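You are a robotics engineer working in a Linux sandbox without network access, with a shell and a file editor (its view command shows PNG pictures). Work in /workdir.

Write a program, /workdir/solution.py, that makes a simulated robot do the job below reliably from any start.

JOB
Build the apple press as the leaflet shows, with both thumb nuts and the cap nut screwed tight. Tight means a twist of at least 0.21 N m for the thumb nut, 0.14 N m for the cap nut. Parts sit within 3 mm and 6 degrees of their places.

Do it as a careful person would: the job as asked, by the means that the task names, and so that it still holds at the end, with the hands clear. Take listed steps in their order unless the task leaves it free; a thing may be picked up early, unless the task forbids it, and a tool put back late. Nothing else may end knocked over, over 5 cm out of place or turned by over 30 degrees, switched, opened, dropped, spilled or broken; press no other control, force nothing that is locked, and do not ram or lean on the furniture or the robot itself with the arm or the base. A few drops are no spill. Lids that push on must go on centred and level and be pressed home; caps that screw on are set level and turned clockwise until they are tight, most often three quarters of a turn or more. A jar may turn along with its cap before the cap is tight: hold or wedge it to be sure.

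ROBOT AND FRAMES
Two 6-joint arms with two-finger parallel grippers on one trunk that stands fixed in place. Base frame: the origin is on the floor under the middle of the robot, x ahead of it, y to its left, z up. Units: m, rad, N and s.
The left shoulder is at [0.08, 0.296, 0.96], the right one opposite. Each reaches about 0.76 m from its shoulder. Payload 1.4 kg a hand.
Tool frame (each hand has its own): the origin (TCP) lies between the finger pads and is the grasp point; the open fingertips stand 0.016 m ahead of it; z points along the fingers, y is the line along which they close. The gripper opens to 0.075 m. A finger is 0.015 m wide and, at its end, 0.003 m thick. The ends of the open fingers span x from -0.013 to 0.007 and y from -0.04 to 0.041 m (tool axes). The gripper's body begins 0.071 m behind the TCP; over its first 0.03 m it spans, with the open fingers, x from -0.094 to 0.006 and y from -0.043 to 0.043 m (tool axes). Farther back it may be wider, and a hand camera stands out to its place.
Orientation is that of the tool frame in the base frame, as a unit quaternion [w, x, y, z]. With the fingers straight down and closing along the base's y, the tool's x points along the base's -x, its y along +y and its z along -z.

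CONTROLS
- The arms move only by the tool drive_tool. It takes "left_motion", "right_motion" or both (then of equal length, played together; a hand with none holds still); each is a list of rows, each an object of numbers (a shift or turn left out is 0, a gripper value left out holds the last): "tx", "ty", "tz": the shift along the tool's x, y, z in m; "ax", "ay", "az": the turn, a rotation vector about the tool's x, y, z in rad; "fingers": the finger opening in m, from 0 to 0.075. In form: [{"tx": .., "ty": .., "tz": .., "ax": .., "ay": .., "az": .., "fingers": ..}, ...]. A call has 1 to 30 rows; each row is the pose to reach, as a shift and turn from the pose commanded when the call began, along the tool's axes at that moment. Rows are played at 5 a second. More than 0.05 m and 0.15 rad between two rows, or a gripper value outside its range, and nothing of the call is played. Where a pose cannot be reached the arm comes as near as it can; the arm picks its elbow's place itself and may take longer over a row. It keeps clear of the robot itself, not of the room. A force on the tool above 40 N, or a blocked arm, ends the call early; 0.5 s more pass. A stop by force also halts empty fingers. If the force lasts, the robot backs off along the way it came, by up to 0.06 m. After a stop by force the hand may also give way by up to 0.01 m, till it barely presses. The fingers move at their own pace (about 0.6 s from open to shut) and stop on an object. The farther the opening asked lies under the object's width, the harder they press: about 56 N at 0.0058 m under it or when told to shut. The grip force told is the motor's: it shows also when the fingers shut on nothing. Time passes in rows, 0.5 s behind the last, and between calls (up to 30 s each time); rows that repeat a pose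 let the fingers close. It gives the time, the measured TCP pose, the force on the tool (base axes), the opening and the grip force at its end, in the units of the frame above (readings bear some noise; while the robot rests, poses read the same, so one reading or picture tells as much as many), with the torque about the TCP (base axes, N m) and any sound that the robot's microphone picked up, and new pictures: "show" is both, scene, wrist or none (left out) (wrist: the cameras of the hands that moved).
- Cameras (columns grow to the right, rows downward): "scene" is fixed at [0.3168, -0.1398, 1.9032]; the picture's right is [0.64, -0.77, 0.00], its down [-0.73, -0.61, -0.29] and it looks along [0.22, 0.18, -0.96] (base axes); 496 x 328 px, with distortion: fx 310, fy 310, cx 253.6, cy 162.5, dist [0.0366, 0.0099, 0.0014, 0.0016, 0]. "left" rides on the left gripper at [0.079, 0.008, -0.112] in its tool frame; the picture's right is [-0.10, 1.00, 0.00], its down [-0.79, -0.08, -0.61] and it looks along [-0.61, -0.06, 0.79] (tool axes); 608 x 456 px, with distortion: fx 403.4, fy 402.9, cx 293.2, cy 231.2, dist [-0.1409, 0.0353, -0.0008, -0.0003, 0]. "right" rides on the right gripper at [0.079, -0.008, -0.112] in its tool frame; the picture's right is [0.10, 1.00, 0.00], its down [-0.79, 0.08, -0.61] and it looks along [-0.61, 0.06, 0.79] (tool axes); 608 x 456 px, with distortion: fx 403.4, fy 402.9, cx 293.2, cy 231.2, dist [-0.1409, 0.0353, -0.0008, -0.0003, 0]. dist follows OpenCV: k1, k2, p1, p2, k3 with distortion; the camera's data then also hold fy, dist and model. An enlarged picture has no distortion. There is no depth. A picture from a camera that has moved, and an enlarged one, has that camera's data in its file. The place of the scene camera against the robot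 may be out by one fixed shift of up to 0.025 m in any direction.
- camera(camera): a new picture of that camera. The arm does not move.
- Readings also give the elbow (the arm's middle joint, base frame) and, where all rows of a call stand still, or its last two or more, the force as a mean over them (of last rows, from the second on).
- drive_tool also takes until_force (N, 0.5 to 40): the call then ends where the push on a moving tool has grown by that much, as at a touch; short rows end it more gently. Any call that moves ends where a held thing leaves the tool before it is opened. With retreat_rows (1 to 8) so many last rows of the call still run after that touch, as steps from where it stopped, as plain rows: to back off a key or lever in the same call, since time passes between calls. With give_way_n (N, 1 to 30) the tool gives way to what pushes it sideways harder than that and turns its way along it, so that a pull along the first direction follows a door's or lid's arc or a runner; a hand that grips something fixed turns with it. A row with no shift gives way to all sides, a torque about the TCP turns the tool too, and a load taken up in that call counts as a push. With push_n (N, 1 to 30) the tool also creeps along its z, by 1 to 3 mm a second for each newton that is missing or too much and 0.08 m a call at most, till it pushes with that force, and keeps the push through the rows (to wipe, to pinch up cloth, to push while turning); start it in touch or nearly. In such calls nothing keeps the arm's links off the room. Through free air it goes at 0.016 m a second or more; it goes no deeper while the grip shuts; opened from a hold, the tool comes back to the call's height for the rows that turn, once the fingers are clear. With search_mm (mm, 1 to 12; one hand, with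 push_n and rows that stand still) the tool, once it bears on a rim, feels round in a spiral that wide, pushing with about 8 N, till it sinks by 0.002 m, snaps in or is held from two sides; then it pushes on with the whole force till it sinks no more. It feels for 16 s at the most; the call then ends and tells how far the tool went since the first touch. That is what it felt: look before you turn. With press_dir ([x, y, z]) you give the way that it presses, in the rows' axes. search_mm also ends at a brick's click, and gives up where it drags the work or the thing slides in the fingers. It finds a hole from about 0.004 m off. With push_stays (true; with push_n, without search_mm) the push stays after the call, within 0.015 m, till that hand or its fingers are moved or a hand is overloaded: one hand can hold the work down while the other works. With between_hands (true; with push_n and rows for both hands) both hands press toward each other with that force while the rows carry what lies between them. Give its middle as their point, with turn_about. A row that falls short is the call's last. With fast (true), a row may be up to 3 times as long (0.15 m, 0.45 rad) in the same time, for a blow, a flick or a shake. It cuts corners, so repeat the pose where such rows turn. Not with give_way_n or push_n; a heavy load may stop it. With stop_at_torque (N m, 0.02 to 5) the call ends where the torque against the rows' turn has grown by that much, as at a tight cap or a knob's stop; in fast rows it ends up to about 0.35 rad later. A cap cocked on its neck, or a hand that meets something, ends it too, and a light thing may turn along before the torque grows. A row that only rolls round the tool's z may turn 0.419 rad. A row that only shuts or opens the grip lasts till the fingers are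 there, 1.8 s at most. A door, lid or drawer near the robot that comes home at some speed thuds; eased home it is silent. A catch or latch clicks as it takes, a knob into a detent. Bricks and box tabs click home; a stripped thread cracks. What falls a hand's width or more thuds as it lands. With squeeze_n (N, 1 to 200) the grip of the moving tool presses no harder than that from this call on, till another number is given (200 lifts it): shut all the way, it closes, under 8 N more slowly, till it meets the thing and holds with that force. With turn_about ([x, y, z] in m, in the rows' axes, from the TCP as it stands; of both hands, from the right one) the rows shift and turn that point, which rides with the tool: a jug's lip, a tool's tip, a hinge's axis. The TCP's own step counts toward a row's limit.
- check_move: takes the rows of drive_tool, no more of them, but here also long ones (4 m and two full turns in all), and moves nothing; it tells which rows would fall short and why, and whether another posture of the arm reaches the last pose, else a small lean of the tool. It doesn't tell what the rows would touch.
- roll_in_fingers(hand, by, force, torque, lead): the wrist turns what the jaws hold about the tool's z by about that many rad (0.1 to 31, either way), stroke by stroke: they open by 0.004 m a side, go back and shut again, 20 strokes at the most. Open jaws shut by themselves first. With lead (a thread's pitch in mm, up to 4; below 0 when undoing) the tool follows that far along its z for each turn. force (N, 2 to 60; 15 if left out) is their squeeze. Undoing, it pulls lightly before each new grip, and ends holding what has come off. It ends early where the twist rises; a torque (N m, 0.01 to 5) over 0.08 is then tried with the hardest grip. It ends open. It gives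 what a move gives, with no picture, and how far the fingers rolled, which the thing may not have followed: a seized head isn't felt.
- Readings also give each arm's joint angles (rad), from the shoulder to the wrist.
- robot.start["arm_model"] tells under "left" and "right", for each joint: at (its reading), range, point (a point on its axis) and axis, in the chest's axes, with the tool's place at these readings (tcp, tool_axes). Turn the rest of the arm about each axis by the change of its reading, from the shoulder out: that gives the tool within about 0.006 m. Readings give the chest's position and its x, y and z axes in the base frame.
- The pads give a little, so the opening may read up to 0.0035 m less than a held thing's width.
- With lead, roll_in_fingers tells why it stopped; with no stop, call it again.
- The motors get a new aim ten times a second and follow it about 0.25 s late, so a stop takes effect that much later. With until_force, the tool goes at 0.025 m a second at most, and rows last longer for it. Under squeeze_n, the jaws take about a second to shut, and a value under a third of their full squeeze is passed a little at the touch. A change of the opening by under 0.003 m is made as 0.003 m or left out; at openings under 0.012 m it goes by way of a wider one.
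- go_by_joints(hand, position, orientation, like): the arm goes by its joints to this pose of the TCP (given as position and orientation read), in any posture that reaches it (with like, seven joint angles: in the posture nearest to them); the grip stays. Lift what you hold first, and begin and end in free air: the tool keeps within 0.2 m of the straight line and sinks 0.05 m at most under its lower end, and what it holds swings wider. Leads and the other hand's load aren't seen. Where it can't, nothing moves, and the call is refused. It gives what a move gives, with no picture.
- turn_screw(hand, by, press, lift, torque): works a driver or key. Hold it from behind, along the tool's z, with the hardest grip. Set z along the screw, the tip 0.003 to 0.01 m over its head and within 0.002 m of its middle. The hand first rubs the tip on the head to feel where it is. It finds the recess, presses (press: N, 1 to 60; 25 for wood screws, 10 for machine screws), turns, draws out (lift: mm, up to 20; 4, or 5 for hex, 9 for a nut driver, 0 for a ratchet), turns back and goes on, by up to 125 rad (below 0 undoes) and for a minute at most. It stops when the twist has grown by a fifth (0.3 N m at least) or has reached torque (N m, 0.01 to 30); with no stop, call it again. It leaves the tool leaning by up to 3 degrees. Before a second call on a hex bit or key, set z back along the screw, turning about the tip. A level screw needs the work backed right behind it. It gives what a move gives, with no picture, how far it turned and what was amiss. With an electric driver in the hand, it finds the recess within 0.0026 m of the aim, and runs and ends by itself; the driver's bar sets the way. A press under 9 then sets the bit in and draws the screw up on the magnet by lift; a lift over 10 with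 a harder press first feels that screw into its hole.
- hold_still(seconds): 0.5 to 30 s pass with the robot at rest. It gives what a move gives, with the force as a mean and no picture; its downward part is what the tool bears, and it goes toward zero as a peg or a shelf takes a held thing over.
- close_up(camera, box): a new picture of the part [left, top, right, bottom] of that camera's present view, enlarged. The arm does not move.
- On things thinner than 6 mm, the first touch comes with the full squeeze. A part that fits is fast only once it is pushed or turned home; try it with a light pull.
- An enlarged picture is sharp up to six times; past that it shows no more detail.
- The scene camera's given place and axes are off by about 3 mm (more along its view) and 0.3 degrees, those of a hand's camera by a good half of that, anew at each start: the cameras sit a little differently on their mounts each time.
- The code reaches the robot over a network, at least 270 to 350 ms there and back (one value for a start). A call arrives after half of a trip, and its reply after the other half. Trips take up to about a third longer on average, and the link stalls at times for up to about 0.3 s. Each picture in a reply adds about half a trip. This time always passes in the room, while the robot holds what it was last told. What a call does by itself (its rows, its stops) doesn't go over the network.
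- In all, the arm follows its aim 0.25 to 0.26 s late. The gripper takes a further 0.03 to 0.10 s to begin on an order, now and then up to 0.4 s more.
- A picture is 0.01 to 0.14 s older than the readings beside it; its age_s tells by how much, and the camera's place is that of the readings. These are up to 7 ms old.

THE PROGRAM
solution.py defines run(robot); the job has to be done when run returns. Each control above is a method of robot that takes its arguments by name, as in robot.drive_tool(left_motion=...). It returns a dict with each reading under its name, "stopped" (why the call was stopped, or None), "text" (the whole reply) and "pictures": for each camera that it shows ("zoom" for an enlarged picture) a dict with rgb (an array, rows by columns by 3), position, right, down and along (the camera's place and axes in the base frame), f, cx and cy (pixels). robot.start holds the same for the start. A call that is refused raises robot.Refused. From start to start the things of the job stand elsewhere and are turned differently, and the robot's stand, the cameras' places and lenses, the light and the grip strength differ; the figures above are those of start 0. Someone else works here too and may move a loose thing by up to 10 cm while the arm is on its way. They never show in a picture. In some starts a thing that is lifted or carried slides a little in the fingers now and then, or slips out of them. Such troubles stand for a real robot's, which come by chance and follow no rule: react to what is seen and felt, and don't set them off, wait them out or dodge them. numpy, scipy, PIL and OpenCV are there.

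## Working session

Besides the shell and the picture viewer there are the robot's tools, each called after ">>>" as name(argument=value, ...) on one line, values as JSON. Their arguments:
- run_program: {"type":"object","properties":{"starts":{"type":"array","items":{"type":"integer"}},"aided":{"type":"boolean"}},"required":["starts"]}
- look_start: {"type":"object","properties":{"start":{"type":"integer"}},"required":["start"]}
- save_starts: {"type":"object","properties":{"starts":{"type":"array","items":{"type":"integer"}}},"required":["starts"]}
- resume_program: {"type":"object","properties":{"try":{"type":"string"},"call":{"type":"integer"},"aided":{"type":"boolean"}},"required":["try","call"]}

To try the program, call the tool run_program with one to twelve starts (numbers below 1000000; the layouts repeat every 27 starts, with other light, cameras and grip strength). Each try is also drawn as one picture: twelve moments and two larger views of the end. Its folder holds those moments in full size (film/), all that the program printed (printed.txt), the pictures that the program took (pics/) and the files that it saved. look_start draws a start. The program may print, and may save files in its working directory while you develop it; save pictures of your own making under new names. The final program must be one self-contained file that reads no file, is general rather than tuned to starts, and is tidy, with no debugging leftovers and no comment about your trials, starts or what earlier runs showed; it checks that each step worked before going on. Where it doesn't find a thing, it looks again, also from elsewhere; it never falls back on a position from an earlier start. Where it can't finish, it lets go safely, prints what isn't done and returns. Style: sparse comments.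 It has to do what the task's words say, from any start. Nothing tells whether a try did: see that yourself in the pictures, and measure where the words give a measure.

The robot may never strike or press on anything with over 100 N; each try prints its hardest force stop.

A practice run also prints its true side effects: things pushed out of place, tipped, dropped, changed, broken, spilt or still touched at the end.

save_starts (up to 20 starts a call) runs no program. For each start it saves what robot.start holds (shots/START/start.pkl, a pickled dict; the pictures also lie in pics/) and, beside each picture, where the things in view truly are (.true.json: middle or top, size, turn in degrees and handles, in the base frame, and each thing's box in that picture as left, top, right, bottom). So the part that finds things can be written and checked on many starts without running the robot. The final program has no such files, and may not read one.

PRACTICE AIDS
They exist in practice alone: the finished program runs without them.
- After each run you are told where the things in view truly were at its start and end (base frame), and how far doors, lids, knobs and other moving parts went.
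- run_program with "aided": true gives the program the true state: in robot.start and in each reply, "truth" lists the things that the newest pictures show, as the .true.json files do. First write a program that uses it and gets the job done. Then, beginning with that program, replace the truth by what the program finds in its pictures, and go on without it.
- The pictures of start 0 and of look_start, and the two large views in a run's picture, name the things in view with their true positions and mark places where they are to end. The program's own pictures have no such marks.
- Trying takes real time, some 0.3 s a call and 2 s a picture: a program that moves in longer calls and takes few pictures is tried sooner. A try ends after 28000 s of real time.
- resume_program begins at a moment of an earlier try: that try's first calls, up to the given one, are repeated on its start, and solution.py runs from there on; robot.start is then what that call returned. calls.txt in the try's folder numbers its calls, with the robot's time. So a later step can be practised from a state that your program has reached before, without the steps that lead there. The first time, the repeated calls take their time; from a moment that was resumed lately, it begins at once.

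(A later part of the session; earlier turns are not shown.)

>>> run_program(starts=[28,31,33,35,39,44,48,52], aided=true)

```text
start 28: the program ran to its end; ended at 2418 s after 732 calls; force stops 0; side effects: ap nut1 was dropped, not set down; ap wheel was dropped, not set down; ap plate was dropped, not set down; ap dome was dropped, not set down; picture: runs/040_start28/film.png
truly, at the start (base frame, m): press stand middle [0.64, -0.041, 0.846], turned -93.0 degrees; socket ring middle [0.674, -0.285, 0.75], turned -91.0 degrees; oak stave middle [0.418, 0.318, 0.805], turned -71.0 degrees; oak stave middle [0.484, 0.341, 0.805], turned -71.0 degrees; oak stave middle [0.434, 0.271, 0.805], turned -71.0 degrees; oak stave middle [0.5, 0.294, 0.805], turned -71.0 degrees; oak stave middle [0.516, 0.246, 0.805], turned -71.0 degrees; oak stave middle [0.45, 0.224, 0.805], turned -71.0 degrees; oak stave middle [0.466, 0.176, 0.805], turned -71.0 degrees; oak stave middle [0.533, 0.199, 0.805], turned -71.0 degrees; basket hoop middle [0.693, -0.454, 0.753], turned -115.0 degrees; pressing plate middle [0.455, -0.164, 0.774], turned -94.0 degrees; press beam middle [0.648, 0.222, 0.808], turned -91.0 degrees; hand wheel middle [0.44, -0.404, 0.747], turned -79.0 degrees; thumb nut middle [0.567, -0.234, 0.748], turned -100.0 degrees; thumb nut middle [0.539, -0.29, 0.748], turned -110.0 degrees
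truly, at the end (base frame, m): press stand middle [0.506, -0.017, 0.846], turned -96.0 degrees; socket ring middle [0.517, -0.017, 0.79], turned -51.0 degrees; oak stave middle [0.418, 0.318, 0.805], turned -71.0 degrees; oak stave middle [0.484, 0.341, 0.805], turned -71.0 degrees; oak stave middle [0.434, 0.271, 0.805], turned -71.0 degrees; oak stave middle [0.5, 0.294, 0.805], turned -71.0 degrees; oak stave middle [0.552, -0.061, 0.835], turned 128.0 degrees; oak stave middle [0.45, 0.224, 0.805], turned -71.0 degrees; oak stave middle [0.467, 0.176, 0.805], turned -71.0 degrees; oak stave middle [0.396, 0.064, 0.757], turned -142.0 degrees; basket hoop middle [0.693, -0.454, 0.753], turned -115.0 degrees; pressing plate middle [0.517, -0.018, 0.835], turned -107.0 degrees; press beam middle [0.517, -0.017, 0.943], turned -96.0 degrees; hand wheel middle [0.517, -0.017, 0.982], turned -6.0 degrees; thumb nut middle [0.567, -0.234, 0.748], turned -101.0 degrees; thumb nut middle [0.507, -0.115, 0.96], turned -133.0 degrees
[79] 182s DROPPING stave [457.0, 6.8, 1005.0]
[82] 187s SETBACK the stave is not where it was grip
[127] 374s SETBACK the stave is lost recover
[174] 572s SETBACK the stave is lost recover
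[218] 767s SETBACK the stave is lost recover
[266] 952s SETBACK the stave is lost recover
[315] 1150s SETBACK the stave is lost recover
[359] 1329s SETBACK the stave is lost recover
[399] 1543s SETBACK the stave is lost recover
[399] 1543s GAVE UP stave1 the stave is lost
[407] 1586s DROPPING stave [527.6, 193.0, 998.0]
[410] 1590s SETBACK the stave is not where it was grip
[445] 1750s SETBACK the stave is not where it was staffed
[486] 1853s RECOVERED stave2
[494] 1877s DROPPING plate [442.9, -164.0, 875.2]
[497] 1882s SETBACK the plate is not where it was grip
[530] 1963s   placed plate [-2.5, -0.7, 0.3, 0.3, 0.3, -0.0]
[557] 2008s RECOVERED plate
[596] 2091s DROPPING thumb nut [552.0, -288.1, 913.4]
[599] 2096s SETBACK the thumb nut is not where it was grip
[629] 2173s RECOVERED nut1
[635] 2189s DROPPING wheel [511.1, -251.8, 1020.8]
[639] 2194s SETBACK the wheel is not where it was grip
[685] 2296s RECOVERED wheel
[691] 2313s DROPPING cap nut [563.1, -389.7, 992.8]
[694] 2318s SETBACK the cap nut is not where it was grip
[730] 2409s RECOVERED cap
[732] 2418s END clear real 5034

start 31: the program ran to its end; ended at 199 s after 65 calls; force stops 0; side effects: none; picture: runs/040_start31/film.png
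truly, at the start (base frame, m): press stand middle [0.619, 0.008, 0.846], turned -82.0 degrees; socket ring middle [0.718, -0.226, 0.75], turned -101.0 degrees; oak stave middle [0.471, 0.368, 0.805], turned -102.0 degrees; oak stave middle [0.54, 0.353, 0.805], turned -102.0 degrees; oak stave middle [0.461, 0.319, 0.805], turned -102.0 degrees; oak stave middle [0.529, 0.304, 0.805], turned -102.0 degrees; oak stave middle [0.519, 0.255, 0.805], turned -102.0 degrees; oak stave middle [0.45, 0.27, 0.805], turned -102.0 degrees; oak stave middle [0.44, 0.221, 0.805], turned -102.0 degrees; oak stave middle [0.508, 0.206, 0.805], turned -102.0 degrees; basket hoop middle [0.72, -0.407, 0.753], turned -118.0 degrees; pressing plate middle [0.451, -0.209, 0.774], turned -91.0 degrees; press beam middle [0.681, 0.298, 0.808], turned -80.0 degrees; hand wheel middle [0.444, -0.366, 0.747], turned -81.0 degrees; thumb nut middle [0.538, -0.219, 0.748], turned -70.0 degrees; thumb nut middle [0.598, -0.195, 0.748], turned -106.0 degrees
truly, at the end (base frame, m): press stand middle [0.495, -0.005, 0.846], turned -84.0 degrees; socket ring middle [0.66, -0.192, 0.76], turned -97.0 degrees; oak stave middle [0.471, 0.368, 0.805], turned -102.0 degrees; oak stave middle [0.54, 0.353, 0.805], turned -102.0 degrees; oak stave middle [0.461, 0.319, 0.805], turned -102.0 degrees; oak stave middle [0.529, 0.304, 0.805], turned -102.0 degrees; oak stave middle [0.519, 0.255, 0.805], turned -102.0 degrees; oak stave middle [0.45, 0.27, 0.805], turned -102.0 degrees; oak stave middle [0.44, 0.221, 0.805], turned -102.0 degrees; oak stave middle [0.508, 0.206, 0.805], turned -102.0 degrees; basket hoop middle [0.72, -0.407, 0.753], turned -118.0 degrees; pressing plate middle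 [0.451, -0.209, 0.774], turned -91.0 degrees; press beam middle [0.681, 0.298, 0.808], turned -80.0 degrees; hand wheel middle [0.444, -0.366, 0.747], turned -81.0 degrees; thumb nut middle [0.538, -0.219, 0.748], turned -70.0 degrees; thumb nut middle [0.597, -0.195, 0.748], turned -105.0 degrees
[52] 120s DROPPING ring [666.1, -194.9, 977.9]
[55] 124s SETBACK the ring is not where it was grip
[64] 164s SETBACK no grip for the ring fit
[65] 199s SETBACK no grip for the ring fit
[65] 199s SETBACK no grip for the ring fit
[65] 199s SETBACK no grip for the ring fit
[65] 199s SETBACK no grip for the ring fit
[65] 199s SETBACK no grip for the ring fit
[65] 199s SETBACK no grip for the ring fit
[65] 199s GAVE UP ring no grip for the ring
[65] 199s END ring real 877

start 33: the program ran to its end; ended at 196 s after 63 calls; force stops 0; side effects: none; picture: runs/040_start33/film.png
truly, at the start (base frame, m): press stand middle [0.55, 0.013, 0.846], turned -82.0 degrees; socket ring middle [0.667, -0.218, 0.75], turned -90.0 degrees; oak stave middle [0.404, 0.369, 0.805], turned -105.0 degrees; oak stave middle [0.472, 0.351, 0.805], turned -105.0 degrees; oak stave middle [0.391, 0.321, 0.805], turned -105.0 degrees; oak stave middle [0.459, 0.303, 0.805], turned -105.0 degrees; oak stave middle [0.446, 0.254, 0.805], turned -105.0 degrees; oak stave middle [0.378, 0.272, 0.805], turned -105.0 degrees; oak stave middle [0.366, 0.224, 0.805], turned -105.0 degrees; oak stave middle [0.433, 0.206, 0.805], turned -105.0 degrees; basket hoop middle [0.648, -0.405, 0.753], turned -124.0 degrees; pressing plate middle [0.37, -0.193, 0.774], turned -73.0 degrees; press beam middle [0.723, 0.257, 0.808], turned -90.0 degrees; hand wheel middle [0.39,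 -0.342, 0.747], turned -78.0 degrees; thumb nut middle [0.514, -0.213, 0.748], turned -84.0 degrees; thumb nut middle [0.545, -0.266, 0.748], turned -74.0 degrees
truly, at the end (base frame, m): press stand middle [0.492, 0.003, 0.846], turned -82.0 degrees; socket ring middle [0.667, -0.214, 0.75], turned -90.0 degrees; oak stave middle [0.404, 0.369, 0.805], turned -105.0 degrees; oak stave middle [0.472, 0.351, 0.805], turned -105.0 degrees; oak stave middle [0.391, 0.321, 0.805], turned -105.0 degrees; oak stave middle [0.459, 0.303, 0.805], turned -105.0 degrees; oak stave middle [0.446, 0.254, 0.805], turned -105.0 degrees; oak stave middle [0.378, 0.272, 0.805], turned -105.0 degrees; oak stave middle [0.366, 0.224, 0.805], turned -105.0 degrees; oak stave middle [0.433, 0.206, 0.805], turned -105.0 degrees; basket hoop middle [0.648, -0.405, 0.753], turned -124.0 degrees; pressing plate middle [0.37, -0.193, 0.774], turned -73.0 degrees; press beam middle [0.723, 0.257, 0.808], turned -90.0 degrees; hand wheel middle [0.39, -0.342, 0.747], turned -78.0 degrees; thumb nut middle [0.514, -0.213, 0.748], turned -84.0 degrees; thumb nut middle [0.545, -0.266, 0.748], turned -74.0 degrees
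[52] 120s SETBACK the ring is not where it was follow
[62] 161s SETBACK no grip for the ring fit
[63] 196s SETBACK no grip for the ring fit
[63] 196s SETBACK no grip for the ring fit
[63] 196s SETBACK no grip for the ring fit
[63] 196s SETBACK no grip for the ring fit
[63] 196s SETBACK no grip for the ring fit
[63] 196s SETBACK no grip for the ring fit
[63] 196s GAVE UP ring no grip for the ring
[63] 196s END ring real 1180

start 35: the program ran to its end; ended at 2075 s after 622 calls; force stops 0; side effects: ap dome was dropped, not set down; ap wheel was dropped, not set down; ap nut1 was dropped, not set down; ap ring was dropped, not set down; ap plate was dropped, not set down; picture: runs/040_start35/film.png
truly, at the start (base frame, m): press stand middle [0.655, -0.052, 0.846], turned -77.0 degrees; socket ring middle [0.664, -0.299, 0.75], turned -78.0 degrees; oak stave middle [0.444, 0.287, 0.805], turned -77.0 degrees; oak stave middle [0.512, 0.303, 0.805], turned -77.0 degrees; oak stave middle [0.455, 0.239, 0.805], turned -77.0 degrees; oak stave middle [0.523, 0.254, 0.805], turned -77.0 degrees; oak stave middle [0.534, 0.205, 0.805], turned -77.0 degrees; oak stave middle [0.466, 0.19, 0.805], turned -77.0 degrees; oak stave middle [0.477, 0.141, 0.805], turned -77.0 degrees; oak stave middle [0.545, 0.157, 0.805], turned -77.0 degrees; basket hoop middle [0.684, -0.493, 0.753], turned -70.0 degrees; pressing plate middle [0.409, -0.227, 0.774], turned -94.0 degrees; press beam middle [0.696, 0.256, 0.808], turned -113.0 degrees; hand wheel middle [0.438, -0.39, 0.747], turned -70.0 degrees; thumb nut middle [0.45, -0.124, 0.748], turned -120.0 degrees; thumb nut middle [0.524, -0.251, 0.748], turned -107.0 degrees
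truly, at the end (base frame, m): press stand middle [0.486, 0.01, 0.846], turned -96.0 degrees; socket ring middle [0.497, 0.009, 0.79], turned -51.0 degrees; oak stave middle [0.443, 0.287, 0.805], turned -77.0 degrees; oak stave middle [0.512, 0.303, 0.805], turned -77.0 degrees; oak stave middle [0.455, 0.239, 0.805], turned -77.0 degrees; oak stave middle [0.5, 0.143, 0.796], turned -18.0 degrees; oak stave middle [0.596, 0.262, 0.758], turned 13.0 degrees; oak stave middle [0.466, 0.19, 0.805], turned -77.0 degrees; oak stave middle [0.474, 0.151, 0.805], turned -77.0 degrees; oak stave middle [0.545, 0.157, 0.805], turned -77.0 degrees; basket hoop middle [0.684, -0.493, 0.753], turned -70.0 degrees; pressing plate middle [0.496, 0.009, 0.835], turned -56.0 degrees; press beam middle [0.498, 0.01, 0.943], turned -96.0 degrees; hand wheel middle [0.497, 0.009, 0.982], turned -6.0 degrees; thumb nut middle [0.45, -0.124, 0.748], turned -120.0 degrees; thumb nut middle [0.488, -0.088, 0.96], turned -138.0 degrees
[62] 146s DROPPING ring [531.2, -30.4, 970.2]
[66] 152s SETBACK the ring is not where it was grip
[108] 260s RECOVERED ring
[118] 287s DROPPING stave [567.9, 210.4, 990.5]
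[121] 292s SETBACK the stave is not where it was grip
[132] 340s SETBACK no grip for the stave fit
[133] 375s SETBACK no grip for the stave fit
[133] 375s SETBACK no grip for the stave fit
[133] 375s SETBACK no grip for the stave fit
[133] 375s SETBACK no grip for the stave fit
[133] 375s SETBACK no grip for the stave fit
[133] 375s SETBACK no grip for the stave fit
[133] 375s GAVE UP stave1 no grip for the stave
[142] 424s DROPPING stave [441.8, 69.0, 967.1]
[145] 430s SETBACK the stave is not where it was grip
[187] 575s SETBACK the stave is lost recover
[225] 758s SETBACK the stave is lost recover
[266] 898s SETBACK the stave is lost recover
[314] 1057s SETBACK the stave is lost recover
[357] 1272s SETBACK the stave is lost recover
[408] 1504s SETBACK no grip for the stave fit
[409] 1539s SETBACK no grip for the stave fit
[409] 1539s GAVE UP stave2 no grip for the stave
[416] 1584s DROPPING plate [433.0, -218.2, 867.7]
[419] 1588s SETBACK the plate is not where it was grip
[454] 1673s RECOVERED plate
[489] 1750s DROPPING thumb nut [534.6, -249.0, 956.7]
[492] 1754s SETBACK the thumb nut is not where it was grip
[524] 1837s RECOVERED nut1
[531] 1855s DROPPING wheel [521.0, -209.9, 1032.5]
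[534] 1859s SETBACK the wheel is not where it was grip
[574] 1952s RECOVERED wheel
[584] 1978s DROPPING cap nut [561.9, -312.3, 1010.3]
[587] 1983s SETBACK the cap nut is not where it was grip
[620] 2065s RECOVERED cap
[622] 2074s END clear real 4686

start 39: the program ran to its end; ended at 975 s after 337 calls; force stops 0; side effects: ap nut1 was dropped, not set down; ap plate was dropped, not set down; ap wheel was dropped, not set down; ap dome was dropped, not set down; picture: runs/040_start39/film.png
truly, at the start (base frame, m): press stand middle [0.586, 0.003, 0.846], turned -89.0 degrees; socket ring middle [0.66, -0.245, 0.75], turned -91.0 degrees; oak stave middle [0.506, 0.349, 0.805], turned -117.0 degrees; oak stave middle [0.568, 0.317, 0.805], turned -117.0 degrees; oak stave middle [0.483, 0.304, 0.805], turned -117.0 degrees; oak stave middle [0.545, 0.273, 0.805], turned -117.0 degrees; oak stave middle [0.523, 0.228, 0.805], turned -117.0 degrees; oak stave middle [0.46, 0.26, 0.805], turned -117.0 degrees; oak stave middle [0.438, 0.215, 0.805], turned -117.0 degrees; oak stave middle [0.5, 0.183, 0.805], turned -117.0 degrees; basket hoop middle [0.695, -0.395, 0.753], turned -91.0 degrees; pressing plate middle [0.426, -0.191, 0.774], turned -62.0 degrees; press beam middle [0.756, 0.293, 0.808], turned -70.0 degrees; hand wheel middle [0.429, -0.343, 0.747], turned -72.0 degrees; thumb nut middle [0.536, -0.205, 0.748], turned -87.0 degrees; thumb nut middle [0.543, -0.291, 0.748], turned -103.0 degrees
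truly, at the end (base frame, m): press stand middle [0.492, 0.003, 0.846], turned -90.0 degrees; socket ring middle [0.504, 0.003, 0.79], turned -89.0 degrees; oak stave middle [0.505, 0.349, 0.805], turned -117.0 degrees; oak stave middle [0.603, 0.244, 0.747], turned -151.0 degrees; oak stave middle [0.483, 0.304, 0.805], turned -117.0 degrees; oak stave middle [0.605, 0.157, 0.747], turned 88.0 degrees; oak stave middle [0.518, 0.219, 0.805], turned -117.0 degrees; oak stave middle [0.46, 0.26, 0.805], turned -117.0 degrees; oak stave middle [0.438, 0.215, 0.805], turned -117.0 degrees; oak stave middle [0.5, 0.183, 0.805], turned -117.0 degrees; basket hoop middle [0.695, -0.395, 0.753], turned -91.0 degrees; pressing plate middle [0.504, 0.003, 0.835], turned -50.0 degrees; press beam middle [0.504, 0.002, 0.943], turned -90.0 degrees; hand wheel middle [0.504, 0.002, 0.982], turned 0.0 degrees; thumb nut middle [0.536, -0.205, 0.748], turned -87.0 degrees; thumb nut middle [0.504, -0.095, 0.96], turned -120.0 degrees
[73] 187s DROPPING stave [552.5, 188.0, 913.0]
[76] 192s SETBACK the stave is not where it was grip
[95] 269s SETBACK no grip for the stave fit
[96] 303s SETBACK no grip for the stave fit
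[96] 303s SETBACK no grip for the stave fit
[96] 303s SETBACK no grip for the stave fit
[96] 303s SETBACK no grip for the stave fit
[96] 303s SETBACK no grip for the stave fit
[96] 303s SETBACK no grip for the stave fit
[96] 303s GAVE UP stave1 no grip for the stave
[104] 350s DROPPING stave [554.9, 236.4, 1010.2]
[107] 355s SETBACK the stave is not where it was grip
[129] 429s SETBACK no grip for the stave fit
[130] 453s SETBACK no grip for the stave fit
[130] 453s SETBACK no grip for the stave fit
[130] 453s SETBACK no grip for the stave fit
[130] 453s SETBACK no grip for the stave fit
[130] 453s SETBACK no grip for the stave fit
[130] 453s SETBACK no grip for the stave fit
[130] 453s GAVE UP stave2 no grip for the stave
[136] 496s DROPPING plate [422.4, -192.9, 859.6]
[139] 501s SETBACK the plate is not where it was grip
[172] 584s RECOVERED plate
[206] 661s DROPPING thumb nut [540.4, -266.5, 968.4]
[209] 665s SETBACK the thumb nut is not where it was grip
[240] 740s RECOVERED nut1
[246] 757s DROPPING wheel [482.9, -257.1, 1028.7]
[249] 761s SETBACK the wheel is not where it was grip
[288] 849s RECOVERED wheel
[297] 875s DROPPING cap nut [578.3, -286.7, 1016.1]
[300] 880s SETBACK the cap nut is not where it was grip
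[335] 965s RECOVERED cap
[337] 974s END clear real 2698

start 44: the program ran to its end; ended at 4032 s after 815 calls; force stops 0; side effects: ap stave7 on the floor; ap nut1 was dropped, not set down; ap dome was dropped, not set down; ap plate was dropped, not set down; ap wheel was dropped, not set down; picture: runs/040_start44/film.png
truly, at the start (base frame, m): press stand middle [0.59, -0.039, 0.846], turned -97.0 degrees; socket ring middle [0.7, -0.277, 0.75], turned -114.0 degrees; oak stave middle [0.447, 0.341, 0.805], turned -96.0 degrees; oak stave middle [0.516, 0.333, 0.805], turned -96.0 degrees; oak stave middle [0.441, 0.291, 0.805], turned -96.0 degrees; oak stave middle [0.511, 0.284, 0.805], turned -96.0 degrees; oak stave middle [0.506, 0.234, 0.805], turned -96.0 degrees; oak stave middle [0.436, 0.241, 0.805], turned -96.0 degrees; oak stave middle [0.431, 0.191, 0.805], turned -96.0 degrees; oak stave middle [0.501, 0.184, 0.805], turned -96.0 degrees; basket hoop middle [0.711, -0.49, 0.753], turned -129.0 degrees; pressing plate middle [0.411, -0.226, 0.774], turned -86.0 degrees; press beam middle [0.715, 0.213, 0.808], turned -60.0 degrees; hand wheel middle [0.457, -0.421, 0.747], turned -90.0 degrees; thumb nut middle [0.547, -0.211, 0.748], turned -89.0 degrees; thumb nut middle [0.557, -0.276, 0.748], turned -106.0 degrees
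truly, at the end (base frame, m): press stand middle [0.486, -0.016, 0.846], turned -98.0 degrees; socket ring middle [0.498, -0.017, 0.79], turned -98.0 degrees; oak stave middle [0.447, 0.341, 0.805], turned -96.0 degrees; oak stave middle [0.532, -0.062, 0.835], turned -53.0 degrees; oak stave middle [0.441, 0.291, 0.805], turned -96.0 degrees; oak stave middle [0.511, 0.284, 0.805], turned -96.0 degrees; oak stave middle [0.506, 0.234, 0.805], turned -96.0 degrees; oak stave middle [0.436, 0.241, 0.805], turned -96.0 degrees; oak stave middle [0.431, 0.191, 0.805], turned -96.0 degrees; basket hoop middle [0.711, -0.49, 0.753], turned -129.0 degrees; pressing plate middle [0.497, -0.018, 0.835], turned -62.0 degrees; press beam middle [0.498, -0.017, 0.943], turned -98.0 degrees; hand wheel middle [0.498, -0.017, 0.982], turned -7.0 degrees; thumb nut middle [0.547, -0.211, 0.748], turned -89.0 degrees; thumb nut middle [0.485, -0.115, 0.96], turned -141.0 degrees; cap nut middle [0.413, -0.366, 0.751], turned -78.0 degrees
[81] 196s DROPPING stave [475.6, 129.0, 948.2]
[84] 201s SETBACK the stave is not where it was grip
[120] 376s SETBACK the stave is lost recover
[172] 593s SETBACK the stave is lost recover
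[219] 803s SETBACK the stave is lost recover
[261] 954s SETBACK the stave is lost recover
[301] 1141s SETBACK the stave is lost recover
[354] 1351s SETBACK the stave is lost recover
[392] 1535s SETBACK the stave is lost recover
[392] 1535s GAVE UP stave1 the stave is lost
[399] 1594s DROPPING stave [450.5, 58.0, 915.1]
[402] 1599s SETBACK the stave is not where it was grip
[447] 1737s RECOVERED stave2
[456] 1763s DROPPING plate [419.6, -147.5, 994.7]
[459] 1768s SETBACK the plate is not where it was grip
[495] 1858s RECOVERED plate
[525] 1929s DROPPING thumb nut [573.7, -276.5, 956.0]
[528] 1934s SETBACK the thumb nut is not where it was grip
[561] 2019s RECOVERED nut1
[567] 2035s DROPPING wheel [516.9, -310.5, 1020.1]
[571] 2041s SETBACK the wheel is not where it was grip
[619] 2148s RECOVERED wheel
[628] 2172s DROPPING cap nut [597.4, -356.3, 1011.6]
[631] 2177s SETBACK the cap nut is not where it was grip
[657] 2346s SETBACK the cap nut is lost recover
[684] 2571s SETBACK the cap nut is lost recover
[711] 2910s SETBACK the cap nut is lost recover
[738] 3217s SETBACK the cap nut is lost recover
[762] 3477s SETBACK the cap nut is lost recover
[789] 3759s SETBACK the cap nut is lost recover
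[814] 3992s SETBACK the cap nut is lost recover
[814] 3992s GAVE UP cap the cap nut is lost
[815] 4032s   missing cap nut
[815] 4032s END clear real 8090

start 48: the program ran to its end; ended at 2738 s after 760 calls; force stops 0; side effects: ap stave2 on the floor; ap wheel was dropped, not set down; ap nut1 was dropped, not set down; ap beam was dropped, not set down; ap plate was dropped, not set down; ap dome was dropped, not set down; picture: runs/040_start48/film.png
truly, at the start (base frame, m): press stand middle [0.618, 0.001, 0.846], turned -93.0 degrees; socket ring middle [0.673, -0.214, 0.75], turned -104.0 degrees; oak stave middle [0.339, 0.352, 0.805], turned -91.0 degrees; oak stave middle [0.409, 0.352, 0.805], turned -91.0 degrees; oak stave middle [0.338, 0.302, 0.805], turned -91.0 degrees; oak stave middle [0.408, 0.302, 0.805], turned -91.0 degrees; oak stave middle [0.407, 0.252, 0.805], turned -91.0 degrees; oak stave middle [0.337, 0.252, 0.805], turned -91.0 degrees; oak stave middle [0.337, 0.202, 0.805], turned -91.0 degrees; oak stave middle [0.407, 0.202, 0.805], turned -91.0 degrees; basket hoop middle [0.625, -0.43, 0.753], turned -123.0 degrees; pressing plate middle [0.384, -0.241, 0.774], turned -76.0 degrees; press beam middle [0.61, 0.298, 0.808], turned -118.0 degrees; hand wheel middle [0.39, -0.378, 0.747], turned -83.0 degrees; thumb nut middle [0.496, -0.193, 0.748], turned -119.0 degrees; thumb nut middle [0.507, -0.278, 0.748], turned -123.0 degrees
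truly, at the end (base frame, m): press stand middle [0.505, -0.001, 0.846], turned -89.0 degrees; socket ring middle [0.517, 0.0, 0.79], turned -89.0 degrees; oak stave middle [0.339, 0.352, 0.805], turned -91.0 degrees; oak stave middle [0.409, 0.352, 0.805], turned -91.0 degrees; oak stave middle [0.408, 0.302, 0.805], turned -91.0 degrees; oak stave middle [0.408, 0.252, 0.805], turned -91.0 degrees; oak stave middle [0.337, 0.263, 0.805], turned -91.0 degrees; oak stave middle [0.337, 0.192, 0.805], turned -91.0 degrees; oak stave middle [0.557, -0.039, 0.835], turned -44.0 degrees; basket hoop middle [0.625, -0.43, 0.753], turned -123.0 degrees; pressing plate middle [0.516, -0.001, 0.835], turned -61.0 degrees; press beam middle [0.517, 0.0, 0.943], turned 91.0 degrees; hand wheel middle [0.516, 0.0, 0.982], turned 1.0 degrees; thumb nut middle [0.519, -0.098, 0.96], turned -164.0 degrees; thumb nut middle [0.352, -0.191, 0.748], turned -64.0 degrees; cap nut middle [0.517, 0.0, 1.008], turned -99.0 degrees
[88] 212s DROPPING stave [448.9, 54.0, 915.4]
[91] 217s SETBACK the stave is not where it was grip
[112] 303s SETBACK the stave is not where it was staffed
[140] 383s SETBACK the stave is not where it was staffed
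[184] 465s RECOVERED stave1
[197] 505s DROPPING stave [333.0, 216.8, 976.6]
[200] 510s SETBACK the stave is not where it was grip
[236] 670s SETBACK the stave is lost recover
[271] 838s SETBACK the stave is lost recover
[305] 1007s SETBACK the stave is lost recover
[341] 1156s SETBACK the stave is lost recover
[382] 1349s SETBACK the stave is lost recover
[420] 1589s SETBACK the stave is lost recover
[457] 1834s SETBACK the stave is lost recover
[457] 1834s GAVE UP stave2 the stave is lost
[464] 1892s DROPPING plate [423.5, -141.7, 979.6]
[467] 1897s SETBACK the plate is not where it was grip
[506] 1991s RECOVERED plate
[515] 2016s DROPPING beam [600.5, 297.5, 924.1]
[519] 2022s SETBACK the beam is not where it was grip
[537] 2101s SETBACK the fingers met something at the beam take
[549] 2165s SETBACK the beam is not where it was staffed
[584] 2252s RECOVERED beam
[592] 2275s DROPPING thumb nut [521.8, -195.6, 974.1]
[595] 2280s SETBACK the thumb nut is not where it was grip
[619] 2377s SETBACK the thumb nut is not where it was staffed
[652] 2468s RECOVERED nut1
[658] 2485s DROPPING wheel [442.0, -317.2, 1029.3]
[661] 2489s SETBACK the wheel is not where it was grip
[711] 2602s RECOVERED wheel
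[721] 2630s DROPPING cap nut [517.1, -335.2, 1014.1]
[724] 2635s SETBACK the cap nut is not where it was grip
[758] 2729s RECOVERED cap
[760] 2738s END clear real 5538

start 52: the program ran to its end; ended at 2186 s after 631 calls; force stops 0; side effects: ap dome was dropped, not set down; ap wheel was dropped, not set down; ap plate was dropped, not set down; ap ring was dropped, not set down; picture: runs/040_start52/film.png
truly, at the start (base frame, m): press stand middle [0.578, -0.012, 0.846], turned -95.0 degrees; socket ring middle [0.687, -0.242, 0.75], turned -94.0 degrees; oak stave middle [0.403, 0.368, 0.805], turned -93.0 degrees; oak stave middle [0.472, 0.364, 0.805], turned -93.0 degrees; oak stave middle [0.4, 0.318, 0.805], turned -93.0 degrees; oak stave middle [0.47, 0.315, 0.805], turned -93.0 degrees; oak stave middle [0.468, 0.265, 0.805], turned -93.0 degrees; oak stave middle [0.398, 0.268, 0.805], turned -93.0 degrees; oak stave middle [0.396, 0.218, 0.805], turned -93.0 degrees; oak stave middle [0.466, 0.215, 0.805], turned -93.0 degrees; basket hoop middle [0.685, -0.431, 0.753], turned -125.0 degrees; pressing plate middle [0.417, -0.214, 0.774], turned -77.0 degrees; press beam middle [0.632, 0.246, 0.808], turned -78.0 degrees; hand wheel middle [0.446, -0.361, 0.747], turned -80.0 degrees; thumb nut middle [0.532, -0.193, 0.748], turned -73.0 degrees; thumb nut middle [0.546, -0.289, 0.748], turned -71.0 degrees
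truly, at the end (base frame, m): press stand middle [0.471, -0.01, 0.846], turned -93.0 degrees; socket ring middle [0.483, -0.011, 0.79], turned 176.0 degrees; oak stave middle [0.403, 0.368, 0.805], turned -93.0 degrees; oak stave middle [0.512, 0.136, 0.747], turned -154.0 degrees; oak stave middle [0.4, 0.318, 0.805], turned -93.0 degrees; oak stave middle [0.47, 0.315, 0.805], turned -93.0 degrees; oak stave middle [0.468, 0.275, 0.805], turned -93.0 degrees; oak stave middle [0.398, 0.268, 0.805], turned -93.0 degrees; oak stave middle [0.396, 0.218, 0.805], turned -93.0 degrees; oak stave middle [0.434, 0.207, 0.769], turned 175.0 degrees; basket hoop middle [0.685, -0.431, 0.753], turned -125.0 degrees; pressing plate middle [0.482, -0.011, 0.835], turned -51.0 degrees; press beam middle [0.482, -0.01, 0.943], turned -93.0 degrees; hand wheel middle [0.483, -0.01, 0.982], turned -3.0 degrees; thumb nut middle [0.531, -0.193, 0.748], turned -73.0 degrees; thumb nut middle [0.612, -0.337, 0.748], turned -66.0 degrees
line 2532, in attempt
    self.recover()
    ~~~~~~~~~~~~^^
  File "solution.py", line 2510, in recover
    self.relocate(body)
    ~~~~~~~~~~~~~^^^^^^
  File "solution.py", line 2493, in relocate
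    if not body.upset and finder.rediscover(view, body, np.repeat(point[:2], 2) + [-reach, reach] * 2):
                          ~~~~~~~~~~~~~~~~~^^^^^^^^^^^^^^^^^^^^^^^^^^^^^^^^^^^^^^^^^^^^^^^^^^^^^^^^^^^
  File "solution.py", line 1544, in rediscover
    found = len(body.kind.levels) and self.spot(view, body.kind, area)
                                      ~~~~~~~~~^^^^^^^^^^^^^^^^^^^^^^^
  File "solution.py", line 1517, in spot
    for T in proposals(view, kind, area or kind.area, 3, self.unexplained(view)):
                                   ^^^^^^^^^^^^^^^^^
ValueError: The truth value of an array with more than one element is ambiguous. Use a.any() or a.all()
[531] 1938s SETBACK The truth value of an array with more than one element is ambiguous. Use a.any() or a.all() rediscover
Traceback (most recent call last):
  File "solution.py", line 2532, in attempt
    self.recover()
    ~~~~~~~~~~~~^^
  File "solution.py", line 2510, in recover
    self.relocate(body)
    ~~~~~~~~~~~~~^^^^^^
  File "solution.py", line 2493, in relocate
    if not body.upset and finder.rediscover(view, body, np.repeat(point[:2], 2) + [-reach, reach] * 2):
                          ~~~~~~~~~~~~~~~~~^^^^^^^^^^^^^^^^^^^^^^^^^^^^^^^^^^^^^^^^^^^^^^^^^^^^^^^^^^^
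  File "solution.py", line 1544, in rediscover
    found = len(body.kind.levels) and self.spot(view, body.kind, area)
                                      ~~~~~~~~~^^^^^^^^^^^^^^^^^^^^^^^
  File "solution.py", line 1517, in spot
    for T in proposals(view, kind, area or kind.area, 3, self.unexplained(view)):
                                   ^^^^^^^^^^^^^^^^^
ValueError: The truth value of an array with more than one element is ambiguous. Use a.any() or a.all()
[534] 1944s SETBACK The truth value of an array with more than one element is ambiguous. Use a.any() or a.all() rediscover
[534] 1944s GAVE UP nut1 The truth value of an array with more than one element is ambiguous. Use a.any() or a.all()
[535] 1948s   missing thumb nut
[542] 1964s DROPPING wheel [506.7, -202.1, 1026.9]
[545] 1969s SETBACK the wheel is not where it was grip
[587] 2064s RECOVERED wheel
[596] 2089s DROPPING cap nut [552.0, -353.0, 1016.6]
[599] 2094s SETBACK the cap nut is not where it was grip
[629] 2178s RECOVERED cap
[631] 2186s END clear real 4940
```

```bash
cd /workdir; cat tmp/n.sh; for r in 040_start31 040_start33; do echo == $r; grep -n "" runs/$r/notes.txt | sed -n '/DROPPING\|SETBACK/,$p' | cut -c1-260 | head -40; done
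```

```text
#!/bin/bash
# n.sh RUN FROM [TO]
awk -v a=$2 -v b=${3:-99999} '{n=substr($1,2,length($1)-2)+0; if (n>=a && n<=b) print}' /workdir/runs/$1*/notes.txt | grep -v 'proposal\|None stops so far' | sed 's/ [0-9.]*s$//; s/, / /g; s/  */ /g' | cut -c1-170
== 040_start31
92:[52] 120s DROPPING ring [666.1, -194.9, 977.9]
93:[53] 121s   drive_tool: None heard: thud
94:[55] 124s SETBACK the ring is not where it was grip
95:[60] 136s   see right f403 stand: n=378 q=0.81 s=3.0 ok [3.4, -3.8, -0.2, -0.3, -0.3, 0.1] 0.16s
96:[60] 136s   sift [(np.float64(0.75), 319, 9), (np.float64(0.79), 201, 33), (np.float64(0.82), 211, 33), (np.float64(0.72), 329, 10), (np.float64(0.75), 128, 33), (np.float64(0.75), 318, 9)]
97:[61] 136s   sift [(np.float64(0.79), 622, 33), (np.float64(0.79), 624, 33), (np.float64(0.63), 354, 33), (np.float64(0.78), 604, 33)]
98:[61] 136s   check ring q=0.79 share=1.00 True [753.8, -289.6, 779.8, -6.1, 33.1, -20.6] 33
99:[61] 136s   see right f1191 ring: n=609 q=0.79 s=0.2 ok [1.0, 0.3, -0.0, -0.0, 0.0, -0.5] 0.22s
100:[63] 164s   see right f403 stand: n=50 q=0.82 s=2.4 ok [0.6, -2.1, 0.7, -0.3, -0.5, 0.1] 0.15s
101:[64] 164s   see right f1137 ring: n=641 q=0.65 s=22.8 ok [5.3, -1.7, 7.7, -0.4, 1.3, 1.6] 0.35s
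102:[64] 164s   found ring [762.3, -287.2, 779.2, -7.8, 33.2, -25.4] 34 low -1.4
103:[64] 164s SETBACK no grip for the ring fit
104:[65] 199s SETBACK no grip for the ring fit
105:[65] 199s SETBACK no grip for the ring fit
106:[65] 199s SETBACK no grip for the ring fit
107:[65] 199s SETBACK no grip for the ring fit
108:[65] 199s SETBACK no grip for the ring fit
109:[65] 199s SETBACK no grip for the ring fit
110:[65] 199s GAVE UP ring no grip for the ring
111:[65] 199s END ring real 877
== 040_start33
101:[52] 120s SETBACK the ring is not where it was follow
102:[58] 132s   see right f403 stand: n=289 q=0.75 s=3.2 ok [2.0, -1.2, 0.3, -0.0, -0.4, 0.4] 0.14s
103:[58] 132s   sift [(np.float64(0.72), 323, 1), (np.float64(0.72), 342, 1), (np.float64(0.72), 344, 1), (np.float64(0.72), 344, 1)]
104:[59] 132s   sift [(np.float64(0.79), 385, 1), (np.float64(0.78), 382, 1), (np.float64(0.78), 463, 37)]
105:[59] 132s   check ring q=0.78 share=0.83 True [688.8, -241.6, 796.5, -26.9, 30.5, -80.5] 37
106:[59] 132s   see right f934 ring: n=464 q=0.78 s=0.4 ok [-0.2, -1.3, 0.0, 0.0, 0.0, 1.6] 0.17s
107:[61] 161s   see right f403 stand: n=296 q=0.77 s=2.4 ok [-1.3, -0.2, 0.1, 0.1, -0.1, 0.4] 0.14s
108:[62] 161s   see right f1159 ring: n=668 q=0.68 s=10.3 ok [-1.1, -2.8, 4.2, -0.2, 0.1, 2.5] 0.23s
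109:[62] 161s   found ring [689.8, -239.8, 798.0, -26.5, 30.8, -79.4] 37 low 15.0
110:[62] 161s SETBACK no grip for the ring fit
111:[63] 196s SETBACK no grip for the ring fit
112:[63] 196s SETBACK no grip for the ring fit
113:[63] 196s SETBACK no grip for the ring fit
114:[63] 196s SETBACK no grip for the ring fit
115:[63] 196s SETBACK no grip for the ring fit
116:[63] 196s SETBACK no grip for the ring fit
117:[63] 196s GAVE UP ring no grip for the ring
118:[63] 196s END ring real 1180
```

```bash
cd /workdir; cat tmp/ov.py; cd tmp/w1; python ../ov.py 040_start33 58,59,61,62 2 1.0; cp ../s.png ../s1.png;  python ../ov.py 040_start31 60,61,63,64 2 1.0
```

```text
# ov.py RUN calls cols scale [names] : pictures with the fitted edges of the last observation of each body
import sys
exec(open('/workdir/dev/off.py').read())
d = rundir(sys.argv[1]); L, M = pickle.load(open(d + '/log.pkl', 'rb')); S = pickle.load(open(d + '/seen.pkl', 'rb'))
calls = [int(c) for c in sys.argv[2].split(',')]; cols = int(sys.argv[3]); sc = float(sys.argv[4]); names = sys.argv[5].split(',') if len(sys.argv) > 5 else None
first = min(s['n'] for s in S); base = 0
if 'arm_model' not in L[0][2] or len(L) - 1 < max(s['n'] for s in S): base = int(open(d + '/notes.txt').read().split(']')[0][1:])
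KN = {k.name: k for k in (STAND, BEAM, RING, HOOP, PLATE, WHEEL, NUT, CAP, STAVE, RACK)}
I = []
for c in calls:
    p = list(unpack(L[c - base][2])['pictures'].values())[0]; v = View(p, None); im = canvas(v, sc); cam = L[c - base][1].get('camera')
    nxt = L[c + 1 - base] if c + 1 - base < len(L) else ('', {})
    ns = (c, c + 1) if nxt[0] in ('camera', 'close_up') and nxt[1].get('camera') != cam else (c,)
    for s in S:
        if s['n'] in ns and s['cam'] == cam and (names is None or s['body'] in names) and s['count'] >= 12 and 'hand' not in s['body']:
            v.T = s['camT']; v.hand = s['hands']; kind = ([k for k, T, me in s['all'] if me] + [KN[s['body']]])[0]
            overlay(v, kind.shape, s['T'], sc, [(k.shape, T) for k, T, me in s['all'] if not me], im, (0, 255, 0) if s['good'] else (0, 0, 255))
    if cam != 'scene': im = np.ascontiguousarray(im[::-1, ::-1])
    cv2.putText(im, str(c), (5, 20), 0, 0.7, (255, 255, 0), 2); I.append(im)
sheet(I, cols)
```

View /workdir/tmp/s1.png

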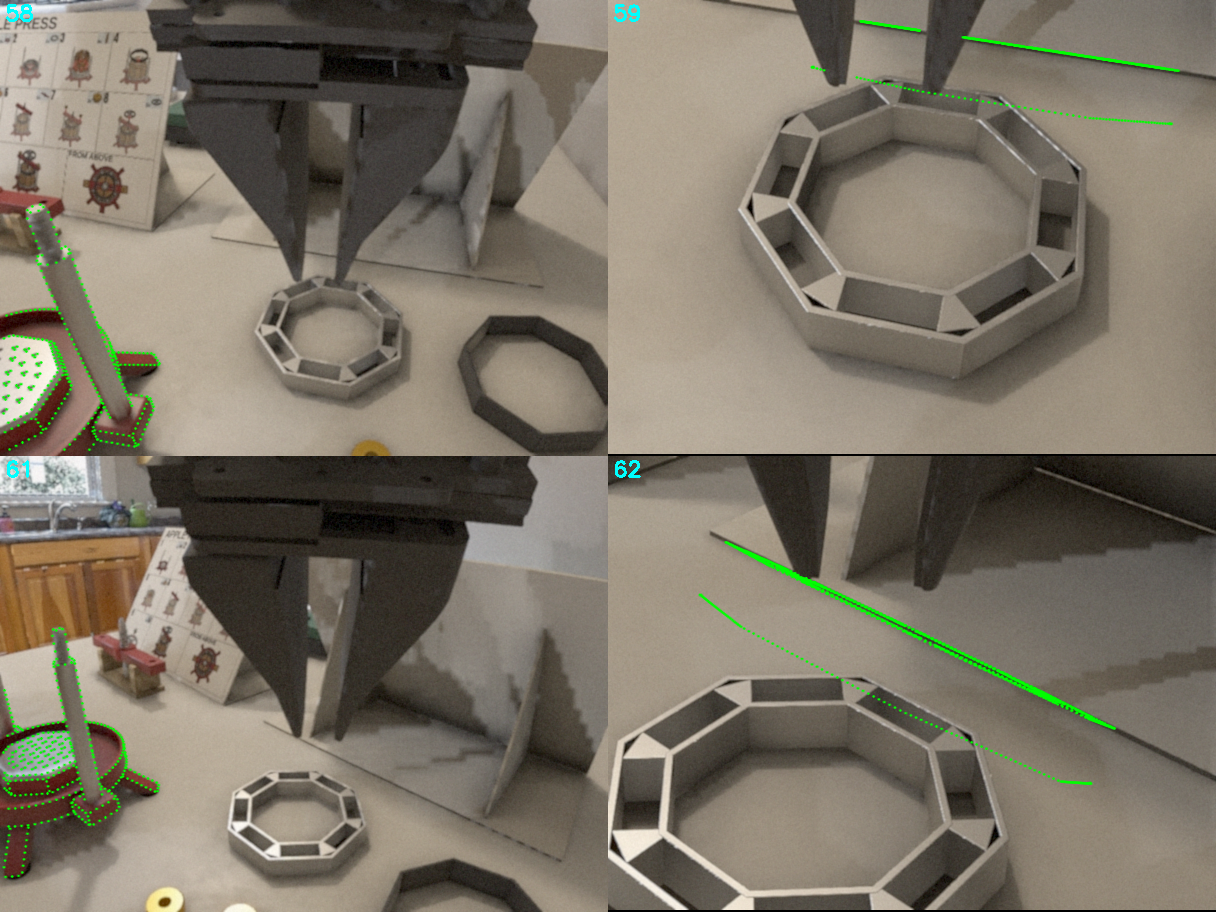

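View /workdir/tmp/s.png

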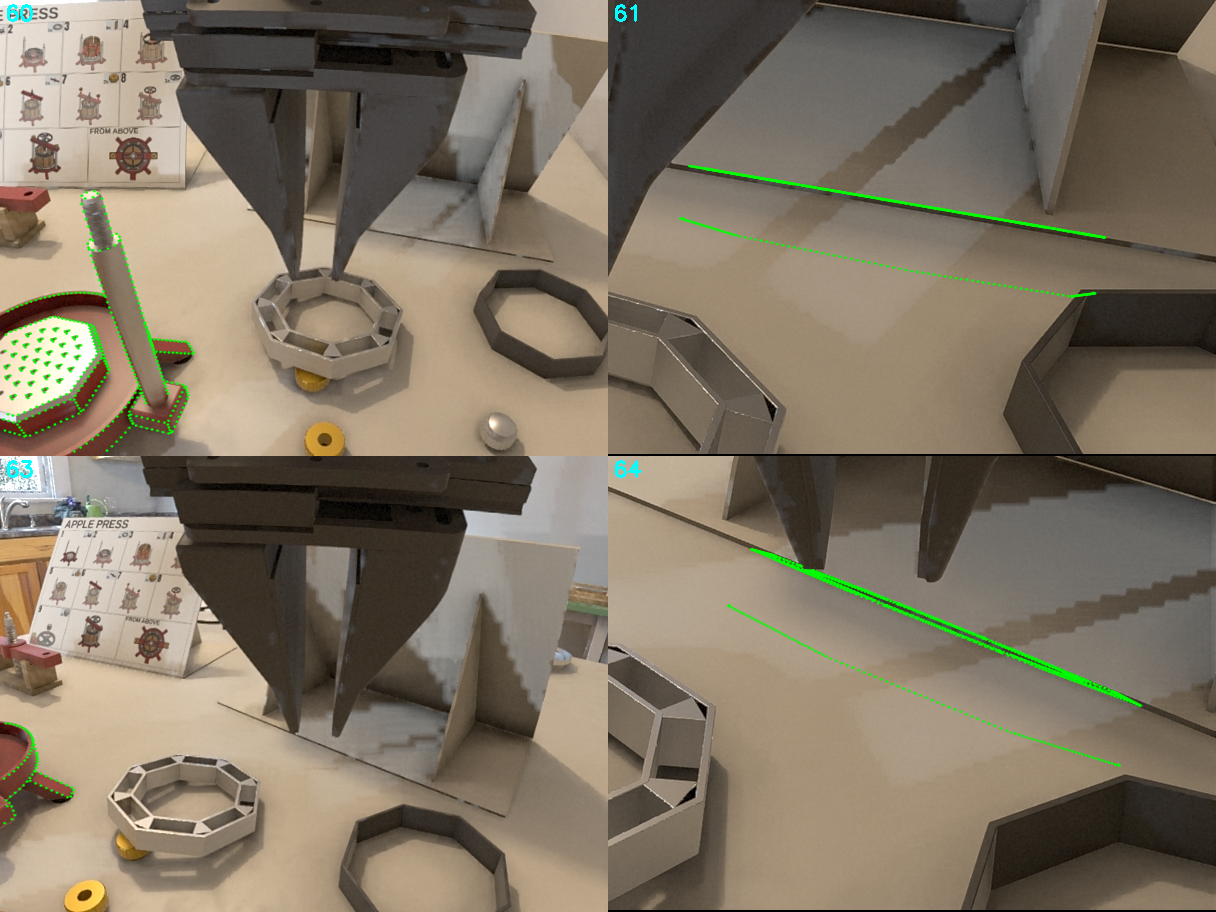

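```bash
cd /workdir; for a in "040_start28 79 127" "040_start35 118 132" "040_start35 142 187" "040_start39 73 95" "040_start39 104 129" "040_start44 628 657" "040_start52 1 600"; do echo == $a; tmp/n.sh $a | grep 'DROP\|SETBACK\|check.*share.*\(True\|False\)\|found\|heard\|carry\|GAVE' | sed 's/np.float64//g' | uniq | head -24; done
```

```text
== 040_start28 79 127
[79] 182s DROPPING stave [457.0 6.8 1005.0]
[80] 183s drive_tool: None heard: thud
[82] 187s SETBACK the stave is not where it was grip
[88] 197s check stave q=0.58 share=0.56 False [523.3 97.4 946.1 -23.0 -162.0 27.0] 157
[89] 197s check stave q=0.66 share=0.27 True [502.8 95.8 836.4 1.4 -3.5 42.3] 4
[95] 233s check stave q=0.84 share=0.35 True [688.2 47.4 814.1 -9.8 -80.5 -57.8] 77
[103] 266s check stave q=0.60 share=1.00 True [322.7 44.8 759.2 -77.0 -74.3 -61.6] 99
[104] 266s check stave q=0.57 share=1.00 True [324.6 -9.1 777.3 -78.6 80.4 65.1] 103
[105] 266s check stave q=0.55 share=1.00 True [334.1 -73.1 757.5 -5.2 -96.7 -149.6] 66
[110] 310s check stave q=0.82 share=0.38 True [632.9 242.8 819.0 -53.2 68.4 17.1] 86
[125] 374s check stave q=0.58 share=0.95 True [318.4 -44.8 716.5 34.4 -33.3 85.8] 43
[126] 374s check stave q=0.54 share=1.00 True [315.4 154.5 754.7 62.2 63.8 -72.8] 82
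[127] 374s check stave q=0.54 share=1.00 True [315.1 143.3 741.4 9.2 -7.9 90.5] 11
[127] 374s SETBACK the stave is lost recover
== 040_start35 118 132
[118] 287s DROPPING stave [567.9 210.4 990.5]
[119] 288s drive_tool: None heard: thud
[121] 292s SETBACK the stave is not where it was grip
[127] 301s check stave q=0.51 share=0.33 True [733.4 162.9 855.5 9.8 -109.5 -17.0] 109
[128] 301s check stave q=0.59 share=0.54 False [670.6 170.2 806.4 -54.9 8.8 166.4] 37
[129] 301s check stave q=0.72 share=0.74 True [545.6 255.9 773.6 -13.7 106.7 11.3] 107
[132] 340s found stave [549.8 255.2 771.3 -13.7 106.2 11.0] 107 low -3.0
[132] 340s SETBACK no grip for the stave fit
== 040_start35 142 187
[142] 424s DROPPING stave [441.8 69.0 967.1]
[143] 426s drive_tool: None heard: thud
[145] 430s SETBACK the stave is not where it was grip
[155] 454s check stave q=0.86 share=0.40 True [716.7 97.4 823.9 -14.1 -96.1 -52.8] 93
[164] 481s check stave q=0.70 share=0.37 True [430.1 196.2 899.5 -87.3 -90.4 -67.3] 113
[165] 481s check stave q=0.54 share=1.00 True [330.3 77.9 775.9 81.4 -75.9 57.6] 104
[166] 481s check stave q=0.58 share=1.00 True [333.5 -6.2 798.5 -84.2 89.5 61.1] 113
[171] 514s check stave q=0.58 share=0.98 True [472.1 140.7 848.9 -4.6 0.3 176.7] 3
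[172] 514s check stave q=0.52 share=1.00 True [529.4 137.7 852.7 124.3 -3.0 125.6] 89
[178] 546s check stave q=0.84 share=0.32 True [595.8 105.1 925.0 18.1 -90.0 5.3] 92
[186] 575s check stave q=0.65 share=0.48 True [711.3 216.7 780.9 6.0 109.5 -17.6] 109
[187] 575s check stave q=0.58 share=0.45 True [677.9 257.4 846.0 -3.8 36.9 -20.1] 37
[187] 575s SETBACK the stave is lost recover
== 040_start39 73 95
[73] 187s DROPPING stave [552.5 188.0 913.0]
[74] 189s drive_tool: None heard: thud
[76] 192s SETBACK the stave is not where it was grip
[82] 202s check stave q=0.56 share=0.30 True [526.3 192.7 842.7 41.1 34.0 71.5] 50
[83] 202s check stave q=0.83 share=0.26 True [685.7 58.3 747.5 -63.9 -43.6 34.1] 76
[92] 243s check stave q=0.78 share=0.68 True [580.3 195.0 746.5 -85.2 -57.7 -85.2] 90
[95] 269s found stave [581.0 194.8 746.7 -85.1 -57.6 -85.2] 90 low -0.3
[95] 269s SETBACK no grip for the stave fit
== 040_start39 104 129
[104] 350s DROPPING stave [554.9 236.4 1010.2]
[105] 351s drive_tool: None heard: thud
[107] 355s SETBACK the stave is not where it was grip
[113] 363s check stave q=0.80 share=0.40 True [741.3 66.4 767.8 -80.3 -53.8 13.5] 96
[120] 385s check stave q=0.58 share=0.82 True [547.3 179.1 750.4 116.2 -24.5 116.4] 90
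[121] 385s check stave q=0.52 share=0.80 True [544.1 179.9 753.8 18.8 89.3 -15.0] 91
[122] 385s check stave q=0.54 share=0.60 True [578.2 257.1 773.4 82.5 56.5 -95.1] 85
[126] 411s check stave q=0.70 share=0.83 True [555.0 182.7 742.8 113.0 -22.4 114.0] 89
[129] 429s found stave [553.1 181.9 747.0 114.0 -23.3 113.9] 90 low -0.1
[129] 429s SETBACK no grip for the stave fit
== 040_start44 628 657
[628] 2172s DROPPING cap nut [597.4 -356.3 1011.6]
[629] 2174s drive_tool: None heard: thud
[631] 2177s SETBACK the cap nut is not where it was grip
[637] 2190s check cap nut q=0.58 share=1.00 True [544.0 -216.7 778.0 -93.9 -149.3 9.4] 173
[645] 2252s check cap nut q=0.57 share=1.00 True [538.9 -232.3 768.1 -20.2 99.3 64.9] 94
[654] 2320s check cap nut q=0.52 share=1.00 True [536.7 -216.5 770.3 12.9 103.3 33.1] 102
[657] 2346s check cap nut q=0.54 share=1.00 True [533.7 -217.4 774.3 -52.6 86.4 -6.2] 101
[657] 2346s SETBACK the cap nut is lost recover
== 040_start52 1 600
[41] 88s SETBACK the fingers met something at the stand haul
[69] 163s DROPPING ring [550.2 -75.2 979.3]
[70] 164s drive_tool: None heard: thud
[72] 168s SETBACK the ring is not where it was grip
[78] 180s check ring q=0.78 share=1.00 True [577.9 -209.7 748.8 6.2 5.8 53.1] 8
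[81] 209s found ring [577.3 -209.2 750.0 6.3 5.9 53.2] 8 low -0.6
[88] 236s SETBACK the fingers met something at the ring take
[120] 320s DROPPING stave [469.3 171.4 940.8]
[121] 321s drive_tool: None heard: thud
[123] 325s SETBACK the stave is not where it was grip
[130] 333s check stave q=0.70 share=0.50 True [319.4 78.8 745.0 -49.4 -63.0 -83.2] 72
[138] 369s check stave q=0.64 share=0.29 False [634.8 297.7 821.8 -68.8 -67.3 43.6] 93
[139] 369s check stave q=0.62 share=0.78 True [498.4 219.3 883.8 -88.9 -8.3 11.5] 89
[143] 402s check stave q=0.74 share=0.58 True [560.8 168.5 857.6 -148.2 -15.6 -88.7] 118
[150] 430s check stave q=0.77 share=0.42 True [620.9 572.7 802.8 58.1 -117.8 66.4] 118
[157] 456s check stave q=0.57 share=1.00 True [328.0 81.5 741.5 -2.5 0.7 90.0] 2
[158] 456s check stave q=0.59 share=1.00 True [328.5 -37.1 733.2 2.6 1.0 -90.1] 2
[163] 494s check stave q=0.62 share=0.52 True [602.9 323.8 859.3 -32.7 125.4 -87.1] 109
[164] 494s check stave q=0.72 share=0.40 True [610.5 316.6 855.1 -32.1 125.4 -87.1] 108
[164] 494s SETBACK the stave is lost recover
[169] 528s check stave q=0.55 share=0.55 False [597.2 297.6 811.3 -4.6 93.1 1.6] 93
[170] 528s check stave q=0.54 share=0.29 False [636.0 295.6 802.5 -5.0 105.8 -0.4] 106
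[171] 528s check stave q=0.58 share=0.49 False [594.2 300.5 811.9 -4.0 93.3 -3.3] 93
[175] 557s check stave q=0.78 share=0.27 True [670.1 424.1 755.0 -59.6 -66.9 104.1] 75
```

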